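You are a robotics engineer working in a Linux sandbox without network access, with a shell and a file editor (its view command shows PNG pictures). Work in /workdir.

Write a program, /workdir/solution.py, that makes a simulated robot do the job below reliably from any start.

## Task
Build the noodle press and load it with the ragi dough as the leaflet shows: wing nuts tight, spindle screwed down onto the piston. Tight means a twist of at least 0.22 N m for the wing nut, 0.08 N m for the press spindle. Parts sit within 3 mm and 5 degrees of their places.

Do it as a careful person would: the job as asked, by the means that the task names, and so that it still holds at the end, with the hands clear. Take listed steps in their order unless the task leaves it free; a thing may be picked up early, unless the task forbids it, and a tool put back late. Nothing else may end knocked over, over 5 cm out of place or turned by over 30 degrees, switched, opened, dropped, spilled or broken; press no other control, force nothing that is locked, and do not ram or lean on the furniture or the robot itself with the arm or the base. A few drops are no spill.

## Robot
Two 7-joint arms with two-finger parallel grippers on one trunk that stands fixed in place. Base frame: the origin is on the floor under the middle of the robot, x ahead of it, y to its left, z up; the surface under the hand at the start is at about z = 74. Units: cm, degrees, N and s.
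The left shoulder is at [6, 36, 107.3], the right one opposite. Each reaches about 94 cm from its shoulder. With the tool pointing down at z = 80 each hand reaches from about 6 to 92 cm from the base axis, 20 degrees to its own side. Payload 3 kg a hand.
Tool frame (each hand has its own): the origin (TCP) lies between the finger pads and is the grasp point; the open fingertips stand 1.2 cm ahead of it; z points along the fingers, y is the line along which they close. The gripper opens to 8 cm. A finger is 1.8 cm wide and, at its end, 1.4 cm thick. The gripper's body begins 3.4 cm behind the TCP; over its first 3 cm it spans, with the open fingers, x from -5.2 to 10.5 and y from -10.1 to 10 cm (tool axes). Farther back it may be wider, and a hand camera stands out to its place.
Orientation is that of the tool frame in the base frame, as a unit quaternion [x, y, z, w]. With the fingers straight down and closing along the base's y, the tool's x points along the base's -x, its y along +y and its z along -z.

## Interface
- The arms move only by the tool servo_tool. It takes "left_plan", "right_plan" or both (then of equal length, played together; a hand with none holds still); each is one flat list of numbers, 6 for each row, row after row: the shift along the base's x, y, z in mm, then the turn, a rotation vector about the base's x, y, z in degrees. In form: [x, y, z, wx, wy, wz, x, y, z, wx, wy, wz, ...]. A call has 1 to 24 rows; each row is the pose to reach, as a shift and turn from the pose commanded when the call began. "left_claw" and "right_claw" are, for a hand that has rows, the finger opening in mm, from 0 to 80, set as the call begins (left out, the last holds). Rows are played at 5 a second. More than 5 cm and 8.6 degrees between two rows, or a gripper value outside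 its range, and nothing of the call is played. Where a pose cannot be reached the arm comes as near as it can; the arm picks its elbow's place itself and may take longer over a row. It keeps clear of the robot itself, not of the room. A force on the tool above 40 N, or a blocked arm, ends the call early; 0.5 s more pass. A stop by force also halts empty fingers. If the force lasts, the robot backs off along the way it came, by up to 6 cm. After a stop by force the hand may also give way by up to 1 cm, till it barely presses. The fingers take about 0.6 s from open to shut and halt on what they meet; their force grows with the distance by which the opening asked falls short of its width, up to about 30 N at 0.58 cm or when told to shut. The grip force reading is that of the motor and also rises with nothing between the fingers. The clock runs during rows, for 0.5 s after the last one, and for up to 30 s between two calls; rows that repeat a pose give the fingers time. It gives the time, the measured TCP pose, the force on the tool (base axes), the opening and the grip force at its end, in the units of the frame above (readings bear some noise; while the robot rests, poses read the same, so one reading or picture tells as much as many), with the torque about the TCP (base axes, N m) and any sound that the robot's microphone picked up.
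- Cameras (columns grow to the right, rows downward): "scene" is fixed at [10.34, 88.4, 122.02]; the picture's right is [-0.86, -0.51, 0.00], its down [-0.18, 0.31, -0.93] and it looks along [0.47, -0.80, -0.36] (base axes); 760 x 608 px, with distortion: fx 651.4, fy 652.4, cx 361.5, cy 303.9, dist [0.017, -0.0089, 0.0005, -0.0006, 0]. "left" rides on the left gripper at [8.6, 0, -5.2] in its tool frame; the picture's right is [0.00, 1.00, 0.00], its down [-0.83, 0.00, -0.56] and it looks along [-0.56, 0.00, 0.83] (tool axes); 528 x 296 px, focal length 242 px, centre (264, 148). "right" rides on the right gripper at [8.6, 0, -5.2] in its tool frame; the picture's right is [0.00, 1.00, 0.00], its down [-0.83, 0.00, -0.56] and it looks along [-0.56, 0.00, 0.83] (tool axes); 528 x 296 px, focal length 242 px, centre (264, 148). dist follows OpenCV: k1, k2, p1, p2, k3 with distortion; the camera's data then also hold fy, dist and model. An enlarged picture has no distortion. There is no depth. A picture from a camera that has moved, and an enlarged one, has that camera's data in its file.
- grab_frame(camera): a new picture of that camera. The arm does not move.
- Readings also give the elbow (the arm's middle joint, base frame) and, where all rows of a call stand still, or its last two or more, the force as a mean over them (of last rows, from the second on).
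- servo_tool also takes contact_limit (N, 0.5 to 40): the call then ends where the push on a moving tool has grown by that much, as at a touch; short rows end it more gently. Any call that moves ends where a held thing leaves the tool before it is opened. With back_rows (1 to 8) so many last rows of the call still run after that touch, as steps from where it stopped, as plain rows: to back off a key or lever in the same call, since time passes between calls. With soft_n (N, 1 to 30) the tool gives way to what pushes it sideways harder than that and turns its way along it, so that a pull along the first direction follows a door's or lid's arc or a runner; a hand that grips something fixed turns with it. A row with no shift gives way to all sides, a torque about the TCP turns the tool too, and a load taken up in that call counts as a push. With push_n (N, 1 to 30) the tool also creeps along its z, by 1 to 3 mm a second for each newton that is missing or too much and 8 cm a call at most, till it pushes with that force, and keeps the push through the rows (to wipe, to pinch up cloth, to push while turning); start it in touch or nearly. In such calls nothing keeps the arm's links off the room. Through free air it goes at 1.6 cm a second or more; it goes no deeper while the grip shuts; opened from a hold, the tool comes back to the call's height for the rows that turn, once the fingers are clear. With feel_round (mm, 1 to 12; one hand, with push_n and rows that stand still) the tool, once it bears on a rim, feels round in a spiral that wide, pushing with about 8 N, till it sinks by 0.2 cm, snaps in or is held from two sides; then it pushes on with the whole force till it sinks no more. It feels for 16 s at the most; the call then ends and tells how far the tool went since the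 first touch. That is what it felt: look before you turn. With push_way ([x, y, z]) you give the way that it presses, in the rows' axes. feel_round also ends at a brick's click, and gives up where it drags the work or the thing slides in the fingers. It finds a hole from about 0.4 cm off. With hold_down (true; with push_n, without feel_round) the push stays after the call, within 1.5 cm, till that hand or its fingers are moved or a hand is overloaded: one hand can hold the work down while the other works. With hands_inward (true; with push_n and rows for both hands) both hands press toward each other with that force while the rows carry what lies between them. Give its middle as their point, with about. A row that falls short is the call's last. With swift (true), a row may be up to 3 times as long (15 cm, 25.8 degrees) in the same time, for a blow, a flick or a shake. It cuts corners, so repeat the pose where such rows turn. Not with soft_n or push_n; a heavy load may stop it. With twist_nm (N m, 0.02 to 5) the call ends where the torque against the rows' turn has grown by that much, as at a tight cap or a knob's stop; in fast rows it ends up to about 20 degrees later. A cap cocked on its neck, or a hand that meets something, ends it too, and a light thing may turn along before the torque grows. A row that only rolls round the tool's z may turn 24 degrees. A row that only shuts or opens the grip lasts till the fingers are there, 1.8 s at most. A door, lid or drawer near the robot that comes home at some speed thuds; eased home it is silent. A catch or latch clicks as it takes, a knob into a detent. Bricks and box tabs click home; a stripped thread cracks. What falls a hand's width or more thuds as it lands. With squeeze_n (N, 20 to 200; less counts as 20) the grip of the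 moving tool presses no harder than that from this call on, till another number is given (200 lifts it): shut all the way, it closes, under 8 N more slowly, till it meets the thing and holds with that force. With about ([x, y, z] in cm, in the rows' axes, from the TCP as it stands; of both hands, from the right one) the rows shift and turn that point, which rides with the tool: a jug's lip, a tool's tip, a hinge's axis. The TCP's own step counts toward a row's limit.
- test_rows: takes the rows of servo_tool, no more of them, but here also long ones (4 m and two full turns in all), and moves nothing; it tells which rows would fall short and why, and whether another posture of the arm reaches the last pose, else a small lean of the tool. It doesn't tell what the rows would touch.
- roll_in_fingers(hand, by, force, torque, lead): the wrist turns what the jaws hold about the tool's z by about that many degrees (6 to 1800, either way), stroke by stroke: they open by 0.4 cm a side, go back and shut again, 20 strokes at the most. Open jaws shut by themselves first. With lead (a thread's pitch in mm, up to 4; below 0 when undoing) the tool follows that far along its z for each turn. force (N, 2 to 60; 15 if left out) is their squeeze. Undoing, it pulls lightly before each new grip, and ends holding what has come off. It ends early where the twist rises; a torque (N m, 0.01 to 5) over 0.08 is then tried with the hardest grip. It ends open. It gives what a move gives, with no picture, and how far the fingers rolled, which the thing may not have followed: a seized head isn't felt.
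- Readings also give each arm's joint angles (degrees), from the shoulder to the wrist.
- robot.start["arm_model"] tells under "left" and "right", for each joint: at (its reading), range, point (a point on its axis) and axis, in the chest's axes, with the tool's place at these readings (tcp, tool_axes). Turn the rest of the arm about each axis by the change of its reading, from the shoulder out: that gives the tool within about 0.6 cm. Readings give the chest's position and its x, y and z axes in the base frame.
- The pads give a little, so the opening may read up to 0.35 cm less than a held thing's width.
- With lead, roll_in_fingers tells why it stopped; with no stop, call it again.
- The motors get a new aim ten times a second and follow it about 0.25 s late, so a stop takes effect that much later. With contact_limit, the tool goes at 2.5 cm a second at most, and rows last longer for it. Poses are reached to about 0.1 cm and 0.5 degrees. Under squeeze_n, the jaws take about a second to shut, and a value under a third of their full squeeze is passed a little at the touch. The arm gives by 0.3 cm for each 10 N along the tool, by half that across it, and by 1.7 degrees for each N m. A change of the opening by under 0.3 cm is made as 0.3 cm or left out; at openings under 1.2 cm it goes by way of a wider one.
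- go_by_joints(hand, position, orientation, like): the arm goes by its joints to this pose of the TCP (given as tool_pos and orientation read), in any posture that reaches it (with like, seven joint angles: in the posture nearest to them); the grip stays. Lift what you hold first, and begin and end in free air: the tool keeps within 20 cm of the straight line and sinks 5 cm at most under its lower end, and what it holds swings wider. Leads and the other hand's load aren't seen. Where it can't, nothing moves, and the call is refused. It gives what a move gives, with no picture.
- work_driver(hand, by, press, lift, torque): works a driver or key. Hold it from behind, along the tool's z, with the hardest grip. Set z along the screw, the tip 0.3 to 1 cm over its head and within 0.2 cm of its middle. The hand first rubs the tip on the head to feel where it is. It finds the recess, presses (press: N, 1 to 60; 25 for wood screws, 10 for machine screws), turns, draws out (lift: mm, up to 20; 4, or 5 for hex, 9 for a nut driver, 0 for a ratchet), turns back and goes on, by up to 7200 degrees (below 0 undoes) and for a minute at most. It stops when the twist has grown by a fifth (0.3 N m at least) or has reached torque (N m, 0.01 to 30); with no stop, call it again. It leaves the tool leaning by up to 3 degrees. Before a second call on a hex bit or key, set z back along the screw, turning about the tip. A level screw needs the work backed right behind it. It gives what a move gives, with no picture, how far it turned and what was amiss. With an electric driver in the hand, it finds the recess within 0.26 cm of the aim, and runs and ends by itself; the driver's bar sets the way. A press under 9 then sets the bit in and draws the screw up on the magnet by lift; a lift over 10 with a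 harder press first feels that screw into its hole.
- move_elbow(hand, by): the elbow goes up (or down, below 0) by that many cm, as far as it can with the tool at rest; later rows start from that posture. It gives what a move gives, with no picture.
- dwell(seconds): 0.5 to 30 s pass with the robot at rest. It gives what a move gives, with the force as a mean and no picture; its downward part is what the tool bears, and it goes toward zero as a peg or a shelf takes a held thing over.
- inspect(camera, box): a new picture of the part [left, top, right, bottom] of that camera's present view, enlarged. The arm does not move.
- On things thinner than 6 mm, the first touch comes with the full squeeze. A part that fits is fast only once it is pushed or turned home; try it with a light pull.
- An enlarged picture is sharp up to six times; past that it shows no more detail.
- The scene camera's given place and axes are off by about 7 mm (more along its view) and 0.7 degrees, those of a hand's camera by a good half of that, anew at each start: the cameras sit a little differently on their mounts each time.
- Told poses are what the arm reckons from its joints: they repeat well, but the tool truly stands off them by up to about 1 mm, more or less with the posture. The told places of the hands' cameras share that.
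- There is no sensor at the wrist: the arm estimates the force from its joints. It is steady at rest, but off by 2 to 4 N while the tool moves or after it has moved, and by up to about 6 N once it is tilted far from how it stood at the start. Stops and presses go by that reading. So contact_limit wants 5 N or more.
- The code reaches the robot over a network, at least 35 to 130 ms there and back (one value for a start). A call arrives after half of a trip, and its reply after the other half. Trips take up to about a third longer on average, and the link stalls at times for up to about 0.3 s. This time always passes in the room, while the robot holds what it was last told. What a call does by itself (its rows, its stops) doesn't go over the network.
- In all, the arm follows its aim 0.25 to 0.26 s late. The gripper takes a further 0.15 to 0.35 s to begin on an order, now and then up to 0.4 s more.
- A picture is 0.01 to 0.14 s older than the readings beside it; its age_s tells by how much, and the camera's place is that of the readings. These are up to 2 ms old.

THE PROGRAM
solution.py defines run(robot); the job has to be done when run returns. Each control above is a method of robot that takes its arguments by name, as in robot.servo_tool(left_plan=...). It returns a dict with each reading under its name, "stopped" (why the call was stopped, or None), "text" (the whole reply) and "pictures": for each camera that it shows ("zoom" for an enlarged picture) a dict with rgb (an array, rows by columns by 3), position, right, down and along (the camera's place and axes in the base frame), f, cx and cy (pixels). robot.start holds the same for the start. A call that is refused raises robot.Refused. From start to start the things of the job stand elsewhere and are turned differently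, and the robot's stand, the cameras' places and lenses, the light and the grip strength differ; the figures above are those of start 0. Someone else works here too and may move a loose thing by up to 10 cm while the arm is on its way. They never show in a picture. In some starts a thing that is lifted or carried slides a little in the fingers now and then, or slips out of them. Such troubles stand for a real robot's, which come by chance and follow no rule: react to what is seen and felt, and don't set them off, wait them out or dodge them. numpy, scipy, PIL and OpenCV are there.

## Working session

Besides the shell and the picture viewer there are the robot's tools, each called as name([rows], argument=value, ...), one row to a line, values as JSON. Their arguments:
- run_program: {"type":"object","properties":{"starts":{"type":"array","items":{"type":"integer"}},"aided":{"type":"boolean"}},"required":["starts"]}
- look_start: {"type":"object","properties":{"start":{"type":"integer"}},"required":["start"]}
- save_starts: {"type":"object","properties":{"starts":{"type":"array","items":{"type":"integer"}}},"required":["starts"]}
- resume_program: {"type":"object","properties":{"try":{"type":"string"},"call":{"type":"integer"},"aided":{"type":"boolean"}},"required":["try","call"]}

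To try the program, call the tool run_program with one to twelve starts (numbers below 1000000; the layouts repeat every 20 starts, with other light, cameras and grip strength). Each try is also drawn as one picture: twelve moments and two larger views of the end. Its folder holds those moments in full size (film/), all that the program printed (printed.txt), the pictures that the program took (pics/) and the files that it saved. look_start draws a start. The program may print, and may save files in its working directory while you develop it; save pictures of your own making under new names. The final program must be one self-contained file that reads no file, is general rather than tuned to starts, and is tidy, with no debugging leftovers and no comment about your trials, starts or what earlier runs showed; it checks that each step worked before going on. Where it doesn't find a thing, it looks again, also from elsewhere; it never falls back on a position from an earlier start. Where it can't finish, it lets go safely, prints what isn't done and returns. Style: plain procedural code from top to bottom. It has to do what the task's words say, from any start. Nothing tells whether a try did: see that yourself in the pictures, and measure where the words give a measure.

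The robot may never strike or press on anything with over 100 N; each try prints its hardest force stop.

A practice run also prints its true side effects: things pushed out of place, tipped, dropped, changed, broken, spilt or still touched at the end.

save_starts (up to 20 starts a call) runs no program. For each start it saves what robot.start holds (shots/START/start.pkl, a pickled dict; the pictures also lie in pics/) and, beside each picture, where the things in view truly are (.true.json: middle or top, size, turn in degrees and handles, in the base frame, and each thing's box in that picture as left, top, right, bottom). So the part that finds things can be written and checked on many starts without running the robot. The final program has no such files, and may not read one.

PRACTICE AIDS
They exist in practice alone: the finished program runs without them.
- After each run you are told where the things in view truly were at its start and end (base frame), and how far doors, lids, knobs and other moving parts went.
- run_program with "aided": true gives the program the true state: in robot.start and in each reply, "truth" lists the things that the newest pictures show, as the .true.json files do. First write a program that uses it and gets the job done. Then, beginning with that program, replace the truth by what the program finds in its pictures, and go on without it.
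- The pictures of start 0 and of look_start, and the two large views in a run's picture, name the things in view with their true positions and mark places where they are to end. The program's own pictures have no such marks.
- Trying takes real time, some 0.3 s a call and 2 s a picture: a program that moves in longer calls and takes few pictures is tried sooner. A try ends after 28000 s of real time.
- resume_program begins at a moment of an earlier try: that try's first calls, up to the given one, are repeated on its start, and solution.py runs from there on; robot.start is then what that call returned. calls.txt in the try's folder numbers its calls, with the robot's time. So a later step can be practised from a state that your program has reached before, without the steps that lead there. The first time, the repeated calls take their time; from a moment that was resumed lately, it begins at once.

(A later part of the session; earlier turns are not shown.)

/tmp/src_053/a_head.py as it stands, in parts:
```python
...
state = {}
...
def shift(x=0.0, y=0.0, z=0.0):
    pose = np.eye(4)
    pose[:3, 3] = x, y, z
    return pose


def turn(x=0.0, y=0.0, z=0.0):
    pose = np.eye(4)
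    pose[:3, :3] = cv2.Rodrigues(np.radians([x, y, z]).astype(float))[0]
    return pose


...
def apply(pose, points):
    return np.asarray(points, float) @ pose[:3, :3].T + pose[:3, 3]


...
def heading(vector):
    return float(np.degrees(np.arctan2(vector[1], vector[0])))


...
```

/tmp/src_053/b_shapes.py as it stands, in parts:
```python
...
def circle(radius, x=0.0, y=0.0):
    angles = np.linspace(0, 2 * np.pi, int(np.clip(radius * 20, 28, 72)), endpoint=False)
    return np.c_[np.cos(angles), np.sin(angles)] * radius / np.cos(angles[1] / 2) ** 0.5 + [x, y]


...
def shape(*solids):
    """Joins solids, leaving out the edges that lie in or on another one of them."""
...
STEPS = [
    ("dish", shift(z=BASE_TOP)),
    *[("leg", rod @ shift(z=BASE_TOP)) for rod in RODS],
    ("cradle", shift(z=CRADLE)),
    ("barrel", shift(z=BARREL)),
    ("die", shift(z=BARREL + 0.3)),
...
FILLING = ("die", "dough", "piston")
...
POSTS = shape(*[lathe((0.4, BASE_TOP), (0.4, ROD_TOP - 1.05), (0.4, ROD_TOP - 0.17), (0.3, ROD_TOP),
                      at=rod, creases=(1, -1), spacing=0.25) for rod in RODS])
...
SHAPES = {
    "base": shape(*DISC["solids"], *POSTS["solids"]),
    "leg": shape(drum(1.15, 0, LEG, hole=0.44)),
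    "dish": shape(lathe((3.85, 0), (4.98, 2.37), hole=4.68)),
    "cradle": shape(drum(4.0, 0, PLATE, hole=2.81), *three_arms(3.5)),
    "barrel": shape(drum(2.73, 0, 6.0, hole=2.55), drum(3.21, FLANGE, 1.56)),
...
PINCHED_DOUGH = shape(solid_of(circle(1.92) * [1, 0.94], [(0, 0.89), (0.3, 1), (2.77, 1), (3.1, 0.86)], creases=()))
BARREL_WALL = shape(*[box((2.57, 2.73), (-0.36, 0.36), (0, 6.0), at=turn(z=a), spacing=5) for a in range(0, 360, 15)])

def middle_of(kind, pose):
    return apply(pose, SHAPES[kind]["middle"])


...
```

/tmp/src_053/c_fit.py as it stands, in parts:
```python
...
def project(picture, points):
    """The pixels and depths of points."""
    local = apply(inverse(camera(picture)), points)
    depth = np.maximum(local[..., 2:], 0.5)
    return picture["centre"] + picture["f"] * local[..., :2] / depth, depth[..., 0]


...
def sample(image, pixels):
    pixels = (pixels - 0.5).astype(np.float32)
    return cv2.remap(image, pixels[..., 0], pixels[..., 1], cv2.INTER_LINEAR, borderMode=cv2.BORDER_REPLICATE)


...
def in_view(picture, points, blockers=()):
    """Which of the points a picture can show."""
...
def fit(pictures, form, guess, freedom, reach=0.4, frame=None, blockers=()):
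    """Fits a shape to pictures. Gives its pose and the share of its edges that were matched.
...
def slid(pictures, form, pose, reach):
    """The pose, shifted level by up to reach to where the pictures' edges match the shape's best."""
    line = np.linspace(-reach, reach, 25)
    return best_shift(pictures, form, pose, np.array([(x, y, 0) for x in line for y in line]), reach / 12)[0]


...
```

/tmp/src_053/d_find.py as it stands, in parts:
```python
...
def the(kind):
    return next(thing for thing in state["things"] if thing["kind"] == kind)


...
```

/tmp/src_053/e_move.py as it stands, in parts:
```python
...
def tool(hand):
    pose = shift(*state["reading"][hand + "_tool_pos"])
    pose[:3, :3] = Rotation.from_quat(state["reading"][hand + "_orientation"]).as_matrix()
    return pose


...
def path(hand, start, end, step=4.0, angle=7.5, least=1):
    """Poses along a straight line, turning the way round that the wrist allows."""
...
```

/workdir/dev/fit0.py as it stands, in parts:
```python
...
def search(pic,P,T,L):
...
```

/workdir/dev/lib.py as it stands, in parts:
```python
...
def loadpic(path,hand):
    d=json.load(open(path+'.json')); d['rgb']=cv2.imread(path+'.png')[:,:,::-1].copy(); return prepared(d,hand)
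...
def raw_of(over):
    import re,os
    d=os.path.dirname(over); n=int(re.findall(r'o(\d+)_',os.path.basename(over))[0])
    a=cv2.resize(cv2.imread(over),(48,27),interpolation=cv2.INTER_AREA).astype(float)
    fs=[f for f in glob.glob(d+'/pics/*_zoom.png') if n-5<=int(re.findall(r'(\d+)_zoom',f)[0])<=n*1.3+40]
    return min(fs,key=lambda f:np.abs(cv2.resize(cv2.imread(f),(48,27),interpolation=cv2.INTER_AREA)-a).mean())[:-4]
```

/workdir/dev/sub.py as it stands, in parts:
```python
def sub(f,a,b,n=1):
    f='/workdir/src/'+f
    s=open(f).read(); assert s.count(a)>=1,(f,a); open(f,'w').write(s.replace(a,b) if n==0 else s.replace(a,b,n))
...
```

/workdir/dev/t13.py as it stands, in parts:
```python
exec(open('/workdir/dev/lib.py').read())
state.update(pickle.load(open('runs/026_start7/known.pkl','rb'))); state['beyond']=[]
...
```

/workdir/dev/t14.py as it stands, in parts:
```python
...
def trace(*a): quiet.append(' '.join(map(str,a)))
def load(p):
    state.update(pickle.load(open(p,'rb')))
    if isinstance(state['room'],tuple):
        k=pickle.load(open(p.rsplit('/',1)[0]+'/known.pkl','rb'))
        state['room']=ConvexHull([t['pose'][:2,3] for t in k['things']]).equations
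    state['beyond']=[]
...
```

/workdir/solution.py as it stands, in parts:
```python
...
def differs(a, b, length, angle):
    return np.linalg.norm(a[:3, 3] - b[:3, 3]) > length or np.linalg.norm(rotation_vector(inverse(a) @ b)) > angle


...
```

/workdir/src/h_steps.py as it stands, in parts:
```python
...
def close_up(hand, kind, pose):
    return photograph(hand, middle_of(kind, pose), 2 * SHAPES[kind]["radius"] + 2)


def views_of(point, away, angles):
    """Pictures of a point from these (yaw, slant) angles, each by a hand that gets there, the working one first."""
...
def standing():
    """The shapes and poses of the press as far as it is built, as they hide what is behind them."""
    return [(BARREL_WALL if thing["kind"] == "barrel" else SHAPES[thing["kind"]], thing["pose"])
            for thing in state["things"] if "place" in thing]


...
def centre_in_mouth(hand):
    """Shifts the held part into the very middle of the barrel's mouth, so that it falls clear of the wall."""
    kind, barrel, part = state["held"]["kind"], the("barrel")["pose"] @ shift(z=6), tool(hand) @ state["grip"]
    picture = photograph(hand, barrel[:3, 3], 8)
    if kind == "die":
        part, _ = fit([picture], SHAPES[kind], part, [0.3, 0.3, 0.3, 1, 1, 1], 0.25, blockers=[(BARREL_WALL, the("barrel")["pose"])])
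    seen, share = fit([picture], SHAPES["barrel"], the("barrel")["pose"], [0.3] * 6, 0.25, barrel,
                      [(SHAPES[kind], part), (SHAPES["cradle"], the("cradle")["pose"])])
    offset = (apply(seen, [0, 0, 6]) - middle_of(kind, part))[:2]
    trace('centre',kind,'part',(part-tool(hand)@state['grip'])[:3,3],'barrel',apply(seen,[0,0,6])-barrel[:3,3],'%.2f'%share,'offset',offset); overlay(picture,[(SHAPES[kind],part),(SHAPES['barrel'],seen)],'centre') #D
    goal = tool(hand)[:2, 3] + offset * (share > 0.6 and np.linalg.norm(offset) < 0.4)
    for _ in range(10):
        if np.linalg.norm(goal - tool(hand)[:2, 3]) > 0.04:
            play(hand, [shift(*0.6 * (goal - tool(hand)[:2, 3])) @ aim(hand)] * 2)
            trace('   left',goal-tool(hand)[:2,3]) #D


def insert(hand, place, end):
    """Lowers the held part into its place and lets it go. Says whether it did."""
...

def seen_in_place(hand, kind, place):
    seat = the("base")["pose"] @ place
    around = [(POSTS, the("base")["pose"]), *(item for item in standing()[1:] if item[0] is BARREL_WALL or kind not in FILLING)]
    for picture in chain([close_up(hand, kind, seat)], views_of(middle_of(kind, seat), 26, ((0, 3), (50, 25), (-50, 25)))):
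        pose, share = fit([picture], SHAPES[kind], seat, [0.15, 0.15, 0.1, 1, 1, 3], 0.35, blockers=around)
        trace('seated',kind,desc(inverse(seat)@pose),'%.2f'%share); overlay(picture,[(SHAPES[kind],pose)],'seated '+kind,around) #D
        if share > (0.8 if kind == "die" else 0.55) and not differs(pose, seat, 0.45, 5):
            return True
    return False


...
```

```bash
cd /workdir && python - <<'EOF'
import sys
sys.path.insert(0,'/workdir/dev')
from sub import *
sub('h_steps.py','''def seen_in_place(hand, kind, place):
    seat = the("base")["pose"] @ place
    around = [(POSTS, the("base")["pose"]), *(item for item in standing()[1:] if item[0] is BARREL_WALL or kind not in FILLING)]
    for picture in chain([close_up(hand, kind, seat)], views_of(middle_of(kind, seat), 26, ((0, 3), (50, 25), (-50, 25)))):
        pose, share = fit([picture], SHAPES[kind], seat, [0.15, 0.15, 0.1, 1, 1, 3], 0.35, blockers=around)
''','''def shows_dough(picture, seat, blockers):
    """Whether the barrel's inside is red-brown like the dough. The bare die mirrors the yellower brass."""
    points = apply(seat @ shift(z=3), [(x, y, 0) for radius in (0.4, 0.7, 1.0, 1.3) for x, y in circle(radius)])
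    pixels = project(picture, points[in_view(picture, points, blockers)])[0]
    if len(pixels) < 15:
        return False
    red, green, blue = np.median(sample(picture["smooth"], pixels[None])[0], axis=0)
    trace('dough colour %.2f %.2f n %d'%((red-green)/(red-blue),red-blue,len(pixels))) #D
    return red - green > 0.46 * (red - blue) > 0


def seen_in_place(hand, kind, place):
    seat = the("base")["pose"] @ place
    around = [(POSTS, the("base")["pose"]), *(item for item in standing()[1:] if item[0] is BARREL_WALL or kind not in FILLING)]
    for picture in chain([close_up(hand, kind, seat)], views_of(middle_of(kind, seat), 26, ((0, 3), (50, 25), (-50, 25)))):
        starts = [seat, slid([picture], SHAPES[kind], seat, 0.5)] if kind == "dough" else [seat]
        pose, share = max((fit([picture], SHAPES[kind], start, [0.15, 0.15, 0.1, 1, 1, 3], 0.35, blockers=around)
                           for start in starts), key=share_of)
''')
EOF
cat > dev/t32.py <<'EOF'
exec(open('dev/t14.py').read().split("if __name__")[0])
import os
cache={}
if os.path.exists('/tmp/raw.pkl'): cache=pickle.load(open('/tmp/raw.pkl','rb'))
def col(picture,seat,blockers):
    points = apply(seat @ shift(z=3), [(x, y, 0) for radius in (0.4, 0.7, 1.0, 1.3) for x, y in circle(radius)])
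    pixels = project(picture, points[in_view(picture, points, blockers)])[0]
    if len(pixels)<15: return None
    red, green, blue = np.median(sample(picture["smooth"], pixels[None])[0], axis=0)
    return round(float((red-green)/(red-blue)),2),round(float(red-blue),2),len(pixels)
rows=[]
for d in sorted(glob.glob('runs/047_start*')+glob.glob('runs/053_start*')+glob.glob('runs/049_start*')):
    if not os.path.exists(d+'/s06.pkl'): continue
    for kind in ('die','dough'):
        for o in sorted(glob.glob(d+'/o*_seated_%s.jpg'%kind))[:4]:
            if o not in cache: cache[o]=raw_of(o)
            load(d+'/s06.pkl'); p=loadpic(cache[o],state['working'])
            seat=the('base')['pose']@STEPS[7][1]
            around=[(POSTS, the("base")["pose"]),(BARREL_WALL,the('barrel')['pose'])]
            a=fit([p], SHAPES['dough'], seat, [0.15, 0.15, 0.1, 1, 1, 3], 0.35, blockers=around)
            b=fit([p], SHAPES['dough'], slid([p],SHAPES['dough'],seat,0.5), [0.15, 0.15, 0.1, 1, 1, 3], 0.35, blockers=around)
            print(kind,o[5:22],col(p,seat,around),'%.2f %.2f'%(a[1],b[1]),(b[0]-seat)[:3,3].round(2))
pickle.dump(cache,open('/tmp/raw.pkl','wb'))
EOF
python dev/t32.py 2>&1 | sort | cut -c1-110
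```

```text
die 047_start21/o0302 (0.33, 0.97, 112) 0.30 0.89 [-0.53 -0.51  0.01]
die 047_start22/o0315 (0.29, 0.8, 112) 0.45 0.94 [-0.69  0.22 -0.03]
die 047_start23/o0298 (0.3, 0.94, 112) 0.25 0.86 [-0.54 -0.54 -0.02]
die 047_start24/o0294 (0.41, 1.0, 112) 0.46 0.74 [-0.75  0.12 -0.03]
die 047_start26/o0315 (0.43, 0.98, 112) 0.21 0.41 [ 0.48 -0.59 -0.04]
die 047_start27/o0319 (0.3, 0.97, 112) 0.45 0.89 [-0.7   0.24 -0.02]
die 047_start30/o0297 (0.29, 1.14, 112) 0.44 0.78 [-0.65  0.45 -0.01]
die 047_start31/o0355 (0.3, 1.04, 112) 0.38 0.24 [-0.6  -0.38 -0.04]
die 047_start34/o0303 (0.39, 1.0, 112) 0.31 0.36 [ 0.19 -0.17  0.01]
die 047_start38/o0327 (0.32, 1.07, 112) 0.42 0.81 [-0.51  0.29 -0.01]
die 049_start40/o0428 (0.33, 0.97, 112) 0.39 0.88 [-0.54 -0.47  0.01]
die 049_start42/o0403 (0.4, 0.93, 112) 0.33 0.81 [-0.59 -0.54 -0.02]
die 049_start43/o0325 (0.14, 1.68, 112) 0.30 0.34 [-0.43 -0.22  0.01]
die 049_start43/o0328 (0.19, 0.39, 112) 0.69 0.79 [-0.18 -0.28  0.06]
die 049_start43/o0331 (0.3, 1.37, 112) 0.43 0.21 [-0.66 -0.41  0.03]
die 049_start43/o0334 (0.27, 1.18, 112) 0.46 0.35 [-0.45 -0.62  0.02]
die 049_start45/o0394 (0.33, 0.91, 112) 0.31 0.79 [-0.51 -0.62 -0.05]
die 049_start49/o0468 (0.37, 0.99, 112) 0.06 0.81 [-0.51 -0.65 -0.06]
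die 049_start57/o0443 (0.39, 1.05, 112) 0.27 0.89 [-0.55  0.37 -0.01]
die 053_start60/o0324 (0.35, 1.18, 112) 0.20 0.82 [-0.57 -0.56 -0.03]
die 053_start61/o0304 (0.31, 0.87, 112) 0.10 0.08 [-0.09 -0.28 -0.03]
die 053_start61/o0311 (0.26, 0.54, 112) 0.62 0.53 [ 0.12  0.09 -0.01]
die 053_start61/o0314 (0.28, 0.77, 112) 0.21 0.76 [-0.72 -0.3  -0.04]
die 053_start61/o0317 (0.33, 0.84, 112) 0.36 0.80 [-0.14  0.61 -0.01]
die 053_start62/o0314 (0.37, 1.14, 112) 0.28 0.97 [-0.6   0.23 -0.03]
die 053_start63/o0298 (0.32, 1.07, 112) 0.34 0.88 [-0.51 -0.57  0.01]
die 053_start64/o0298 (0.32, 1.09, 112) 0.30 0.85 [-0.71  0.3  -0.01]
die 053_start65/o0299 (0.34, 0.94, 112) 0.08 0.76 [-0.51 -0.57  0.02]
die 053_start66/o0398 (0.4, 0.97, 112) 0.25 0.79 [-0.46 -0.66 -0.02]
die 053_start67/o0323 (0.35, 0.86, 112) 0.21 0.82 [-0.74  0.32 -0.03]
die 053_start68/o0394 (0.31, 0.96, 112) 0.33 0.24 [-0.58 -0.43 -0.02]
die 053_start69/o0314 (0.38, 1.22, 112) 0.27 0.97 [-0.56 -0.55 -0.02]
dough 047_start21/o0338 (0.63, 0.51, 112) 0.54 0.57 [-0.26  0.45 -0.03]
dough 047_start22/o0349 (0.61, 0.4, 112) 0.93 0.93 [-0.11 -0.02 -0.08]
dough 047_start23/o0331 (0.57, 0.51, 112) 0.74 0.96 [-0.26 -0.02 -0.05]
dough 047_start24/o0336 (0.66, 0.63, 112) 0.93 0.93 [-0.22  0.01 -0.04]
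dough 047_start26/o0347 (0.59, 0.61, 112) 0.97 0.97 [-0.22 -0.34 -0.16]
dough 047_start27/o0351 (0.6, 0.47, 112) 0.88 0.93 [-0.09  0.   -0.05]
dough 047_start30/o0333 (0.53, 0.56, 112) 0.98 1.00 [-0.27  0.06 -0.09]
dough 047_start31/o0397 (0.55, 0.56, 112) 0.42 0.79 [-0.23 -0.28 -0.04]
dough 047_start31/o0400 (0.54, 0.55, 112) 0.72 0.84 [-0.23 -0.19 -0.06]
dough 047_start34/o0340 (0.61, 0.59, 112) 0.93 0.91 [-0.14 -0.05 -0.04]
dough 047_start38/o0361 (0.63, 0.66, 112) 0.85 0.78 [-0.17 -0.22 -0.1 ]
dough 049_start40/o0463 (0.6, 0.53, 112) 0.91 0.91 [-0.04 -0.12 -0.07]
dough 049_start42/o0438 (0.59, 0.64, 112) 0.97 1.00 [-0.64  0.11 -0.05]
dough 049_start43/o0437 (0.54, 0.58, 112) 0.42 0.75 [0.42 0.45 0.08]
dough 049_start45/o0465 (0.59, 0.5, 112) 0.26 0.12 [0.35 0.46 0.03]
dough 049_start49/o0542 (0.59, 0.6, 112) 0.98 0.98 [-0.03 -0.11 -0.17]
dough 049_start57/o0512 (0.61, 0.63, 112) 0.93 0.93 [-0.32  0.16 -0.11]
dough 053_start60/o0358 (0.55, 0.75, 112) 0.48 0.87 [-0.29 -0.29 -0.01]
dough 053_start60/o0361 (0.54, 0.73, 112) 0.28 0.85 [-0.22 -0.32 -0.01]
dough 053_start60/o0364 (0.55, 0.75, 112) 0.30 0.69 [-0.3  -0.29 -0.04]
dough 053_start60/o0376 (0.51, 0.8, 89) 0.91 0.91 [-0.3  -0.22  0.02]
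dough 053_start61/o0375 (0.57, 0.52, 112) 0.88 0.88 [-0.23 -0.01 -0.1 ]
dough 053_start62/o0355 (0.62, 0.64, 112) 0.95 0.95 [-0.06  0.07 -0.08]
dough 053_start63/o0331 (0.54, 0.6, 112) 0.89 0.89 [-0.08 -0.03 -0.12]
dough 053_start64/o0340 (0.57, 0.64, 112) 0.89 0.90 [ 0.11  0.05 -0.12]
dough 053_start65/o0327 (0.4, 1.28, 112) 0.17 0.51 [-0.52  0.24 -0.02]
dough 053_start65/o0330 (0.34, 0.6, 112) 0.43 0.71 [-0.36  0.35  0.01]
dough 053_start66/o0437 (0.55, 0.54, 112) 0.82 0.76 [-0.14 -0.31 -0.05]
dough 053_start67/o0355 (0.65, 0.47, 112) 0.90 0.90 [ 0.02  0.02 -0.09]
dough 053_start68/o0435 (0.6, 0.52, 112) 0.87 0.82 [-0.29  0.06 -0.03]
dough 053_start69/o0351 (0.61, 0.7, 112) 0.98 0.98 [-0.17 -0.07 -0.13]
```

```bash
cd /workdir && cat dev/dbg.py; grep -h "centre dough\|seated dough\|left \[" runs/053_start60/trace.txt | cut -c1-200; ls runs/053_start60 | head -30
```

```text
import pickle,time,sys,os
np.set_printoptions(precision=2,suppress=True,linewidth=200)
_log=[]
def trace(*a):
    with open('trace.txt','a') as f: print('[%d %.0f]'%(state.get('calls',0),state['reading']['clock']),*a,file=f)
def desc(p): return '%6.2f %6.2f %6.2f rv %s'%(*p[:3,3],np.round(rotation_vector(p),2))
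_command=command
def command(name,**k):
    r=_command(name,**k); state['calls']=state.get('calls',0)+1
    if r.get('stopped'): trace('STOP',r['stopped'][:100])
    e=extra(r)
    if name not in('inspect','grab_frame') and e and 'every row is' not in e: trace('   >',name,e[:200])
    return r
def extra(r):
    return ' | '.join(l for l in r['text'].split('\n') if l and not l.startswith(('stopped in','left_','right_','left j','right j','chest','clock','truth','stops so far')))
def show(h,tag=''):
    r=state['reading']; p=tool(h)
    trace(tag,'p',p[:3,3],'rv',rotation_vector(p@np.diag([-1.,1,-1,1])),'F',r[h+'_ft_force'],'Tz',r[h+'_wrist_torque'][2],'gap',r[h+'_finger_gap'],r[h+'_finger_force'])
def save(name):
    pickle.dump({k:v for k,v in state.items() if k not in('robot','lens')},open(name+'.pkl','wb')); trace('saved',name,'at call',state['calls'])
def restore(robot,path):
    state.update(pickle.load(open(path,'rb'))); state['robot']=robot
    state['lens']={h:dict(rgb=np.zeros((296,528,3)),f=241.9,cx=264,cy=148) for h in HANDS}
    if os.path.exists(os.path.dirname(path)+'/pics/000_left.json'):
        import json
        for h in HANDS: state['lens'][h]['f']=json.load(open(os.path.dirname(path)+f'/pics/000_{h}.json'))['f']
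def overlay(pic,items,name,blockers=()):
    im=cv2.resize(pic['rgb'][:,:,::-1],None,fx=2,fy=2,interpolation=cv2.INTER_CUBIC).copy()
    for form,pose in items:
        P,_,_,_,good=edge_equations(pic,form,pose,0.05,[b for b in [*items,*blockers] if b[1] is not pose])
        for u,g in zip(project(pic,P)[0],good):
            cv2.circle(im,(int((u[0]*2-.5)*16),int((u[1]*2-.5)*16)),14,(0,255,0) if g else (0,0,255),-1,cv2.LINE_AA,4)
    cv2.imwrite('o%04d_%s.jpg'%(state['calls'],name.replace(' ','_')),im)
NAMES={'press base':'base','steel noodle dish':'dish','barrel cradle':'cradle','head plate':'head plate','press barrel':'barrel','noodle die':'die','ragi dough':'dough','brass piston':'piston','black press leg':'leg','steel press sleeve':'sleeve','wing nut':'wing nut','press spindle':'spindle'}
_command2=command
def command(name,**k):
    r=_command2(name,**k)
    if r.get('truth'): state['truth']=r['truth']
    return r
def true_error(kind,pose,frame):
    if 'truth' not in state: return ''
    mid=apply(pose,SHAPES[kind]['middle'])
    ts=[t for t in state['truth'] if NAMES.get(t.get('name'))==kind]
    if not ts: return 'no truth'
    t=min(ts,key=lambda t:np.linalg.norm(t['centre']-mid))
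    return 'TRUE err %s in tool %s tilt %s/%.1f'%((t['centre']-mid)@frame[:3,:3],apply(inverse(frame),t['centre']),t.get('tilt'),lean(pose))

_look_for=look_for
def look_for(thing):
    near=thing['pose'][:3,3].copy()
    r=_look_for(thing)
    trace('LOOKED',thing['kind'],r,'near',near,'est',apply(thing['pose'],SHAPES[thing['kind']]['middle']),'%.0f'%lean(thing['pose']),[(t['centre'],t.get('tilt')) for t in state.get('truth',[]) if NAMES.get(t.get('name'))==thing['kind']])
    return r

_command3=command
def command(name,**k):
    r=_command3(name,**k)
    seen=state.setdefault('seen',{})
    for t in r.get('truth') or []:
        key=t.get('id') or t.get('name'); c=np.array(t['centre'])
        old=seen.setdefault(key,[])
        if not any(np.linalg.norm(c-o)<1.0 for o in old):
            held=state.get('held')
            n=COUNTS.get(NAMES.get(t.get('name')),1)
            if len(old)>=n and not (held and held['kind']==NAMES.get(t.get('name'))) and not (state['things'] and np.linalg.norm(c[:2]-the('base')['pose'][:2,3])<8): trace('MOVED',key,c,t.get('tilt'),'was',old[:3])
            old.append(c)
    return r
[318 488]    left [0.03 0.03]
[319 489]    left [0.03 0.03]
[320 490]    left [0.03 0.03]
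[321 491]    left [-0.02 -0.03]
[354 529] centre dough part [0. 0. 0.] barrel [ 0.13  0.04 -0.3 ] 0.60 offset [0.15 0.01]
[355 531]    left [0.01 0.03]
[358 534] seated dough  -0.16  -0.15  -0.06 rv [ 0.09 -0.32  0.1 ] 0.40
[361 538] seated dough  -0.06   0.12  -0.01 rv [-0.12  0.02 -0.1 ] 0.28
[364 543] seated dough   0.03  -0.05   0.01 rv [ 0.16  0.03 -0.25] 0.30
[376 557] seated dough  -0.27  -0.21  -0.06 rv [ 0.56 -0.28  0.54] 0.89
[400 588]    left [-0.02 -0.09]
[401 589]    left [ 0.03 -0.03]
[402 590]    left [ 0.03 -0.03]
[403 591]    left [-0.04  0.05]
[404 592]    left [-0.05  0.05]
[405 593]    left [ 0.02 -0.03]
calls.txt
film
film.png
known.pkl
o0114_sight_dish.jpg
o0116_sight_dish.jpg
o0133_sight_dish.jpg
o0135_sight_dish.jpg
o0138_held_dish.jpg
o0140_held_dish.jpg
o0143_held_dish.jpg
o0145_press.jpg
o0151_seated_dish.jpg
o0160_sight_leg.jpg
o0162_sight_leg.jpg
o0165_held_leg.jpg
o0167_held_leg.jpg
o0171_held_leg.jpg
o0173_press.jpg
o0179_seated_leg.jpg
o0186_sight_leg.jpg
o0188_sight_leg.jpg
o0191_held_leg.jpg
o0193_held_leg.jpg
o0197_held_leg.jpg
o0199_press.jpg
o0213_seated_leg.jpg
o0222_sight_leg.jpg
o0224_sight_leg.jpg
o0227_held_leg.jpg
```

```bash
cd /workdir && python - <<'EOF'
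import pickle,glob,numpy as np
for d in sorted(glob.glob('runs/047_start*')+glob.glob('runs/053_start*')):
    try: s=pickle.load(open(d+'/s07.pkl','rb'))
    except Exception as e: continue
    T={t['name']:t for t in s['truth']}
    if 'ragi dough' in T and 'press barrel' in T:
        o=np.array(T['ragi dough']['centre'])-T['press barrel']['centre']
        print(d[5:],o.round(2),'%.2f'%np.linalg.norm(o[:2]),T['ragi dough'].get('tilt'),T['press barrel'].get('tilt'))
    else: print(d,list(T))
print(T['ragi dough'])
EOF
```

```text
047_start21 [-0.1  0.1 -1. ] 0.14 0 0
047_start22 [-0.2  0.  -1. ] 0.20 0 0
047_start23 [-0.2  0.  -1. ] 0.20 0 0
047_start24 [-0.2  0.1 -1. ] 0.22 0 0
047_start26 [-0.3 -0.2 -1. ] 0.36 0 0
047_start27 [-0.1  0.  -1. ] 0.10 0 0
047_start30 [-0.1  0.1 -1. ] 0.14 0 0
047_start31 [-0.2 -0.3 -1. ] 0.36 0 0
047_start34 [-0.2  0.1 -1. ] 0.22 0 0
047_start38 [ 0.  -0.2 -1. ] 0.20 0 0
053_start60 [-0.3 -0.1 -1. ] 0.32 0 0
053_start61 [-0.2  0.  -1. ] 0.20 0 0
053_start62 [-0.1  0.1 -1. ] 0.14 0 0
053_start63 [-0.1 -0.1 -1. ] 0.14 0 0
053_start64 [ 0.1  0.  -1. ] 0.10 0 0
053_start65 [-10.  -13.2  -8.4] 16.56 0 0
053_start66 [-0.2 -0.1 -1. ] 0.22 0 0
053_start67 [ 0.   0.1 -1. ] 0.10 0 0
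053_start68 [-0.3  0.  -1. ] 0.30 0 0
053_start69 [-0.1 -0.1 -1. ] 0.14 0 0
{'name': 'ragi dough', 'centre': [46.0, 7.3, 82.9], 'size': [3.9, 3.9, 3.1], 'yaw': -90.0, 'tilt': 0, 'foot_top_z': [81.4, 84.5]}
```

```bash
cd /workdir && cat > dev/t33.py <<'EOF'
exec(open('dev/t14.py').read().split("if __name__")[0])
import re
def vec(s): return np.array([float(x) for x in s.split()])
for d in sorted(glob.glob('runs/047_start*')+glob.glob('runs/053_start*')):
    try: load(d+'/s07.pkl')
    except Exception as e: continue
    T={t['name']:t for t in state['truth']}
    fin=(np.array(T['ragi dough']['centre'])-T['press barrel']['centre'])[:2]
    if np.linalg.norm(fin)>2: continue
    L=open(d+'/trace.txt').read().split('\n')
    i=max(k for k,l in enumerate(L) if 'centre dough' in l)
    held=[l for l in L[:i] if 'held dough' in l][-1]
    e=vec(re.search(r'TRUE err \[(.*?)\]',held).group(1))
    fr=tool(state['working'])
    yaw=heading(-fr[:3,0])
    eb=(fr[:3,:3]@e)[:2]
    b=vec(re.search(r'barrel \[(.*?)\]',L[i]).group(1)); sh=float(re.search(r'\] (\d\.\d\d) offset',L[i]).group(1)); off=vec(re.search(r'offset \[(.*?)\]',L[i]).group(1))
    kb=the('barrel')['pose'][:2,3]-np.array(T['press barrel']['centre'][:2])
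    seen=kb+b[:2]
    R=turn(z=-yaw)[:2,:2]
    print(d[5:],state['working'][0],'yaw %4.0f'%yaw,'held',(R@eb).round(2),'known-true',(R@kb).round(2),'seen-true',(R@seen).round(2),'z %.2f'%b[2],sh,'pred',(R@(eb+seen)).round(2),'final',(R@fin).round(2),'resid',(R@(fin-eb-seen)).round(2))
EOF
python dev/t33.py
```

```text
047_start21 l yaw  -30 held [-0.06  0.06] known-true [ 0.11 -0.08] seen-true [ 0.01 -0.01] z 0.00 0.9 pred [-0.05  0.05] final [-0.14  0.04] resid [-0.09 -0.01]
047_start22 l yaw  -15 held [-0.24  0.02] known-true [-0.02 -0.06] seen-true [-0.03 -0.02] z 0.00 0.88 pred [-0.27 -0.  ] final [-0.19 -0.05] resid [ 0.08 -0.05]
047_start23 r yaw   46 held [-0.07 -0.03] known-true [0.04 0.03] seen-true [-0.04  0.04] z 0.06 0.92 pred [-0.11  0.01] final [-0.14  0.14] resid [-0.03  0.13]
047_start24 l yaw  -15 held [-0.04  0.07] known-true [-0.08 -0.02] seen-true [-0.08 -0.08] z 0.03 0.87 pred [-0.12 -0.01] final [-0.22  0.04] resid [-0.1   0.05]
047_start26 r yaw   61 held [-0.    0.02] known-true [0.13 0.13] seen-true [-0.06  0.08] z 0.22 0.72 pred [-0.07  0.1 ] final [-0.32  0.16] resid [-0.25  0.07]
047_start27 l yaw  -16 held [-0.02  0.02] known-true [-0.   -0.04] seen-true [-0.   -0.04] z 0.02 0.9 pred [-0.02 -0.02] final [-0.1  -0.03] resid [-0.07 -0.  ]
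047_start30 l yaw  -30 held [-0.1   0.11] known-true [ 0.09 -0.12] seen-true [-0.02 -0.09] z 0.01 0.87 pred [-0.12  0.02] final [-0.14  0.04] resid [-0.01  0.01]
047_start31 l yaw  -11 held [ 0.03 -0.08] known-true [-0.06  0.02] seen-true [-0.12  0.09] z 0.04 0.84 pred [-0.09  0.01] final [-0.14 -0.33] resid [-0.05 -0.35]
047_start34 l yaw  -30 held [-0.08  0.06] known-true [-0.02 -0.01] seen-true [-0.11 -0.04] z -0.01 0.88 pred [-0.18  0.02] final [-0.22 -0.01] resid [-0.04 -0.03]
047_start38 r yaw   45 held [-0.04  0.07] known-true [-0.1  -0.09] seen-true [-0.08 -0.07] z 0.08 0.87 pred [-0.12  0.  ] final [-0.14 -0.14] resid [-0.02 -0.14]
053_start60 r yaw   -9 held [-0.14  0.09] known-true [0.06 0.12] seen-true [0.18 0.18] z -0.30 0.6 pred [0.04 0.27] final [-0.28 -0.15] resid [-0.32 -0.41]
053_start61 l yaw  -31 held [-0.09 -0.09] known-true [0.04 0.02] seen-true [0.01 0.03] z 0.02 0.85 pred [-0.08 -0.06] final [-0.17 -0.1 ] resid [-0.09 -0.05]
053_start62 l yaw  -15 held [-0.09 -0.04] known-true [-0.06 -0.04] seen-true [-0.1   0.06] z 0.01 0.85 pred [-0.19  0.02] final [-0.12  0.07] resid [0.07 0.05]
053_start63 r yaw   46 held [-0.16 -0.01] known-true [-0.01  0.  ] seen-true [ 0.03 -0.02] z 0.02 0.91 pred [-0.13 -0.03] final [-0.14  0.  ] resid [-0.01  0.03]
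053_start64 l yaw  -15 held [0.02 0.01] known-true [ 0.01 -0.05] seen-true [0.02 0.03] z -0.01 0.89 pred [0.04 0.04] final [0.1  0.03] resid [ 0.06 -0.01]
053_start66 r yaw   60 held [-0.1  -0.03] known-true [0.  0.1] seen-true [-0.13  0.08] z 0.02 0.92 pred [-0.23  0.05] final [-0.19  0.12] resid [0.05 0.07]
053_start67 l yaw  -16 held [ 0.08 -0.1 ] known-true [-0.1   0.02] seen-true [-0.13  0.07] z 0.01 0.8 pred [-0.05 -0.03] final [-0.03  0.1 ] resid [0.02 0.13]
053_start68 l yaw  -16 held [-0.11 -0.07] known-true [-0.06  0.01] seen-true [-0.17  0.06] z 0.07 0.87 pred [-0.28 -0.01] final [-0.29 -0.08] resid [-0.01 -0.08]
053_start69 r yaw   50 held [-0.02 -0.04] known-true [-0.05 -0.  ] seen-true [-0.13  0.06] z 0.01 0.81 pred [-0.15  0.02] final [-0.14  0.01] resid [ 0.01 -0.01]
```

```bash
cd /workdir && grep -h "centre d\|centre p" runs/053_start*/trace.txt | sed 's/^\[[0-9 ]*\] //' | sort | cut -c1-120
```

```text
centre die part [ 0.02  0.02 -0.02] barrel [-0.09 -0.09  0.15] 0.82 offset [-0.08  0.05]
centre die part [ 0.03  0.01 -0.01] barrel [-0.07 -0.03 -0.  ] 0.81 offset [-0.09 -0.04]
centre die part [ 0.03  0.08 -0.05] barrel [-0.08 -0.13  0.16] 0.80 offset [-0.15 -0.11]
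centre die part [ 0.04  0.03 -0.02] barrel [0.03 0.01 0.02] 0.92 offset [-0.01 -0.03]
centre die part [-0.04  0.05  0.03] barrel [-0.04  0.06  0.02] 0.81 offset [0.13 0.02]
centre die part [-0.05  0.03  0.07] barrel [-0.02  0.07  0.05] 0.85 offset [0.03 0.04]
centre die part [-0.09 -0.05  0.05] barrel [-0.03 -0.12  0.02] 0.82 offset [0.04 0.03]
centre die part [-0.1   0.01  0.1 ] barrel [-0.02  0.07  0.03] 0.90 offset [0.03 0.11]
centre die part [-0.11 -0.11  0.05] barrel [ 0.04  0.02 -0.1 ] 0.66 offset [0.09 0.18]
centre die part [0.   0.03 0.03] barrel [ 0.04  0.1  -0.01] 0.87 offset [0.01 0.07]
centre dough part [0. 0. 0.] barrel [ 0.03  0.07 -0.01] 0.89 offset [-0.02  0.07]
centre dough part [0. 0. 0.] barrel [ 0.13  0.04 -0.3 ] 0.60 offset [0.15 0.01]
centre dough part [0. 0. 0.] barrel [-0.01  0.11  0.01] 0.85 offset [0.01 0.08]
centre dough part [0. 0. 0.] barrel [-0.02  0.03  0.02] 0.85 offset [0.03 0.06]
centre dough part [0. 0. 0.] barrel [-0.02  0.06  0.01] 0.80 offset [-0.02 -0.01]
centre dough part [0. 0. 0.] barrel [-0.05 -0.13  0.02] 0.92 offset [-0.08 -0.08]
centre dough part [0. 0. 0.] barrel [-0.09  0.08  0.07] 0.87 offset [-0.1   0.09]
centre dough part [0. 0. 0.] barrel [-0.1  -0.02  0.01] 0.81 offset [-0.1 -0. ]
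centre dough part [0. 0. 0.] barrel [0.04 0.01 0.02] 0.91 offset [ 0.02 -0.03]
centre piston part [0. 0. 0.] barrel [ 0.01  0.08 -0.02] 0.90 offset [0.03 0.07]
centre piston part [0. 0. 0.] barrel [-0.   -0.11  0.01] 0.78 offset [-0.02 -0.09]
centre piston part [0. 0. 0.] barrel [-0.02 -0.14  0.06] 0.72 offset [-0.09 -0.14]
centre piston part [0. 0. 0.] barrel [-0.03  0.07  0.03] 0.84 offset [-0.13  0.04]
centre piston part [0. 0. 0.] barrel [-0.04  0.03  0.01] 0.80 offset [-0.08 -0.09]
centre piston part [0. 0. 0.] barrel [-0.05  0.1   0.03] 0.89 offset [-0.07  0.12]
centre piston part [0. 0. 0.] barrel [-0.06 -0.06 -0.03] 0.81 offset [-0.06 -0.09]
centre piston part [0. 0. 0.] barrel [-0.09 -0.03  0.01] 0.82 offset [-0.04 -0.02]
centre piston part [0. 0. 0.] barrel [-0.11 -0.17  0.15] 0.76 offset [-0.09 -0.13]
centre piston part [0. 0. 0.] barrel [0.03 0.   0.  ] 0.92 offset [-0.01 -0.15]
```

```bash
cd /workdir && python - <<'EOF'
import sys
sys.path.insert(0,'/workdir/dev')
from sub import *
sub('h_steps.py','''    goal = tool(hand)[:2, 3] + offset * (share > 0.6 and np.linalg.norm(offset) < 0.4)
''','''    goal = tool(hand)[:2, 3] + offset * (share > 0.65 and np.linalg.norm(offset) < 0.4)
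    if kind == "dough":
        goal -= DOUGH_BULGE * tool(hand)[:2, 0]
''')
sub('h_steps.py','''        if share > (0.8 if kind == "die" else 0.55) and not differs(pose, seat, 0.45, 5):
            return True
''','''        there = share > (0.8 if kind == "die" else 0.55) and not differs(pose, seat, 0.65 if kind == "dough" else 0.45, 5)
        if there and (kind != "dough" or shows_dough(picture, seat, around)):
            return True
''')
sub('h_steps.py','0.46 * (red - blue)','0.47 * (red - blue)')
sub('b_shapes.py','''BARREL_WALL = shape(''','''# How much nearer to the hand's camera the pinched dough's middle lies than its outline suggests.
DOUGH_BULGE = 0.15
BARREL_WALL = shape(''')
EOF
./build.sh dev/x0.py && python dev/names.py solution.py; grep -n "def seen_in_place" -A14 src/h_steps.py | cut -c1-150
```

```text
unused ['WING', '_log', 'filled', 'restore', 'run', 'sys', 'time']
521:def seen_in_place(hand, kind, place):
522-    seat = the("base")["pose"] @ place
523-    around = [(POSTS, the("base")["pose"]), *(item for item in standing()[1:] if item[0] is BARREL_WALL or kind not in FILLING)]
524-    for picture in chain([close_up(hand, kind, seat)], views_of(middle_of(kind, seat), 26, ((0, 3), (50, 25), (-50, 25)))):
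525-        starts = [seat, slid([picture], SHAPES[kind], seat, 0.5)] if kind == "dough" else [seat]
526-        pose, share = max((fit([picture], SHAPES[kind], start, [0.15, 0.15, 0.1, 1, 1, 3], 0.35, blockers=around)
527-                           for start in starts), key=share_of)
528-        trace('seated',kind,desc(inverse(seat)@pose),'%.2f'%share); overlay(picture,[(SHAPES[kind],pose)],'seated '+kind,around) #D
529-        there = share > (0.8 if kind == "die" else 0.55) and not differs(pose, seat, 0.65 if kind == "dough" else 0.45, 5)
530-        if there and (kind != "dough" or shows_dough(picture, seat, around)):
531-            return True
532-    return False
533-
534-
535-def seated(hand, kind, place):
```

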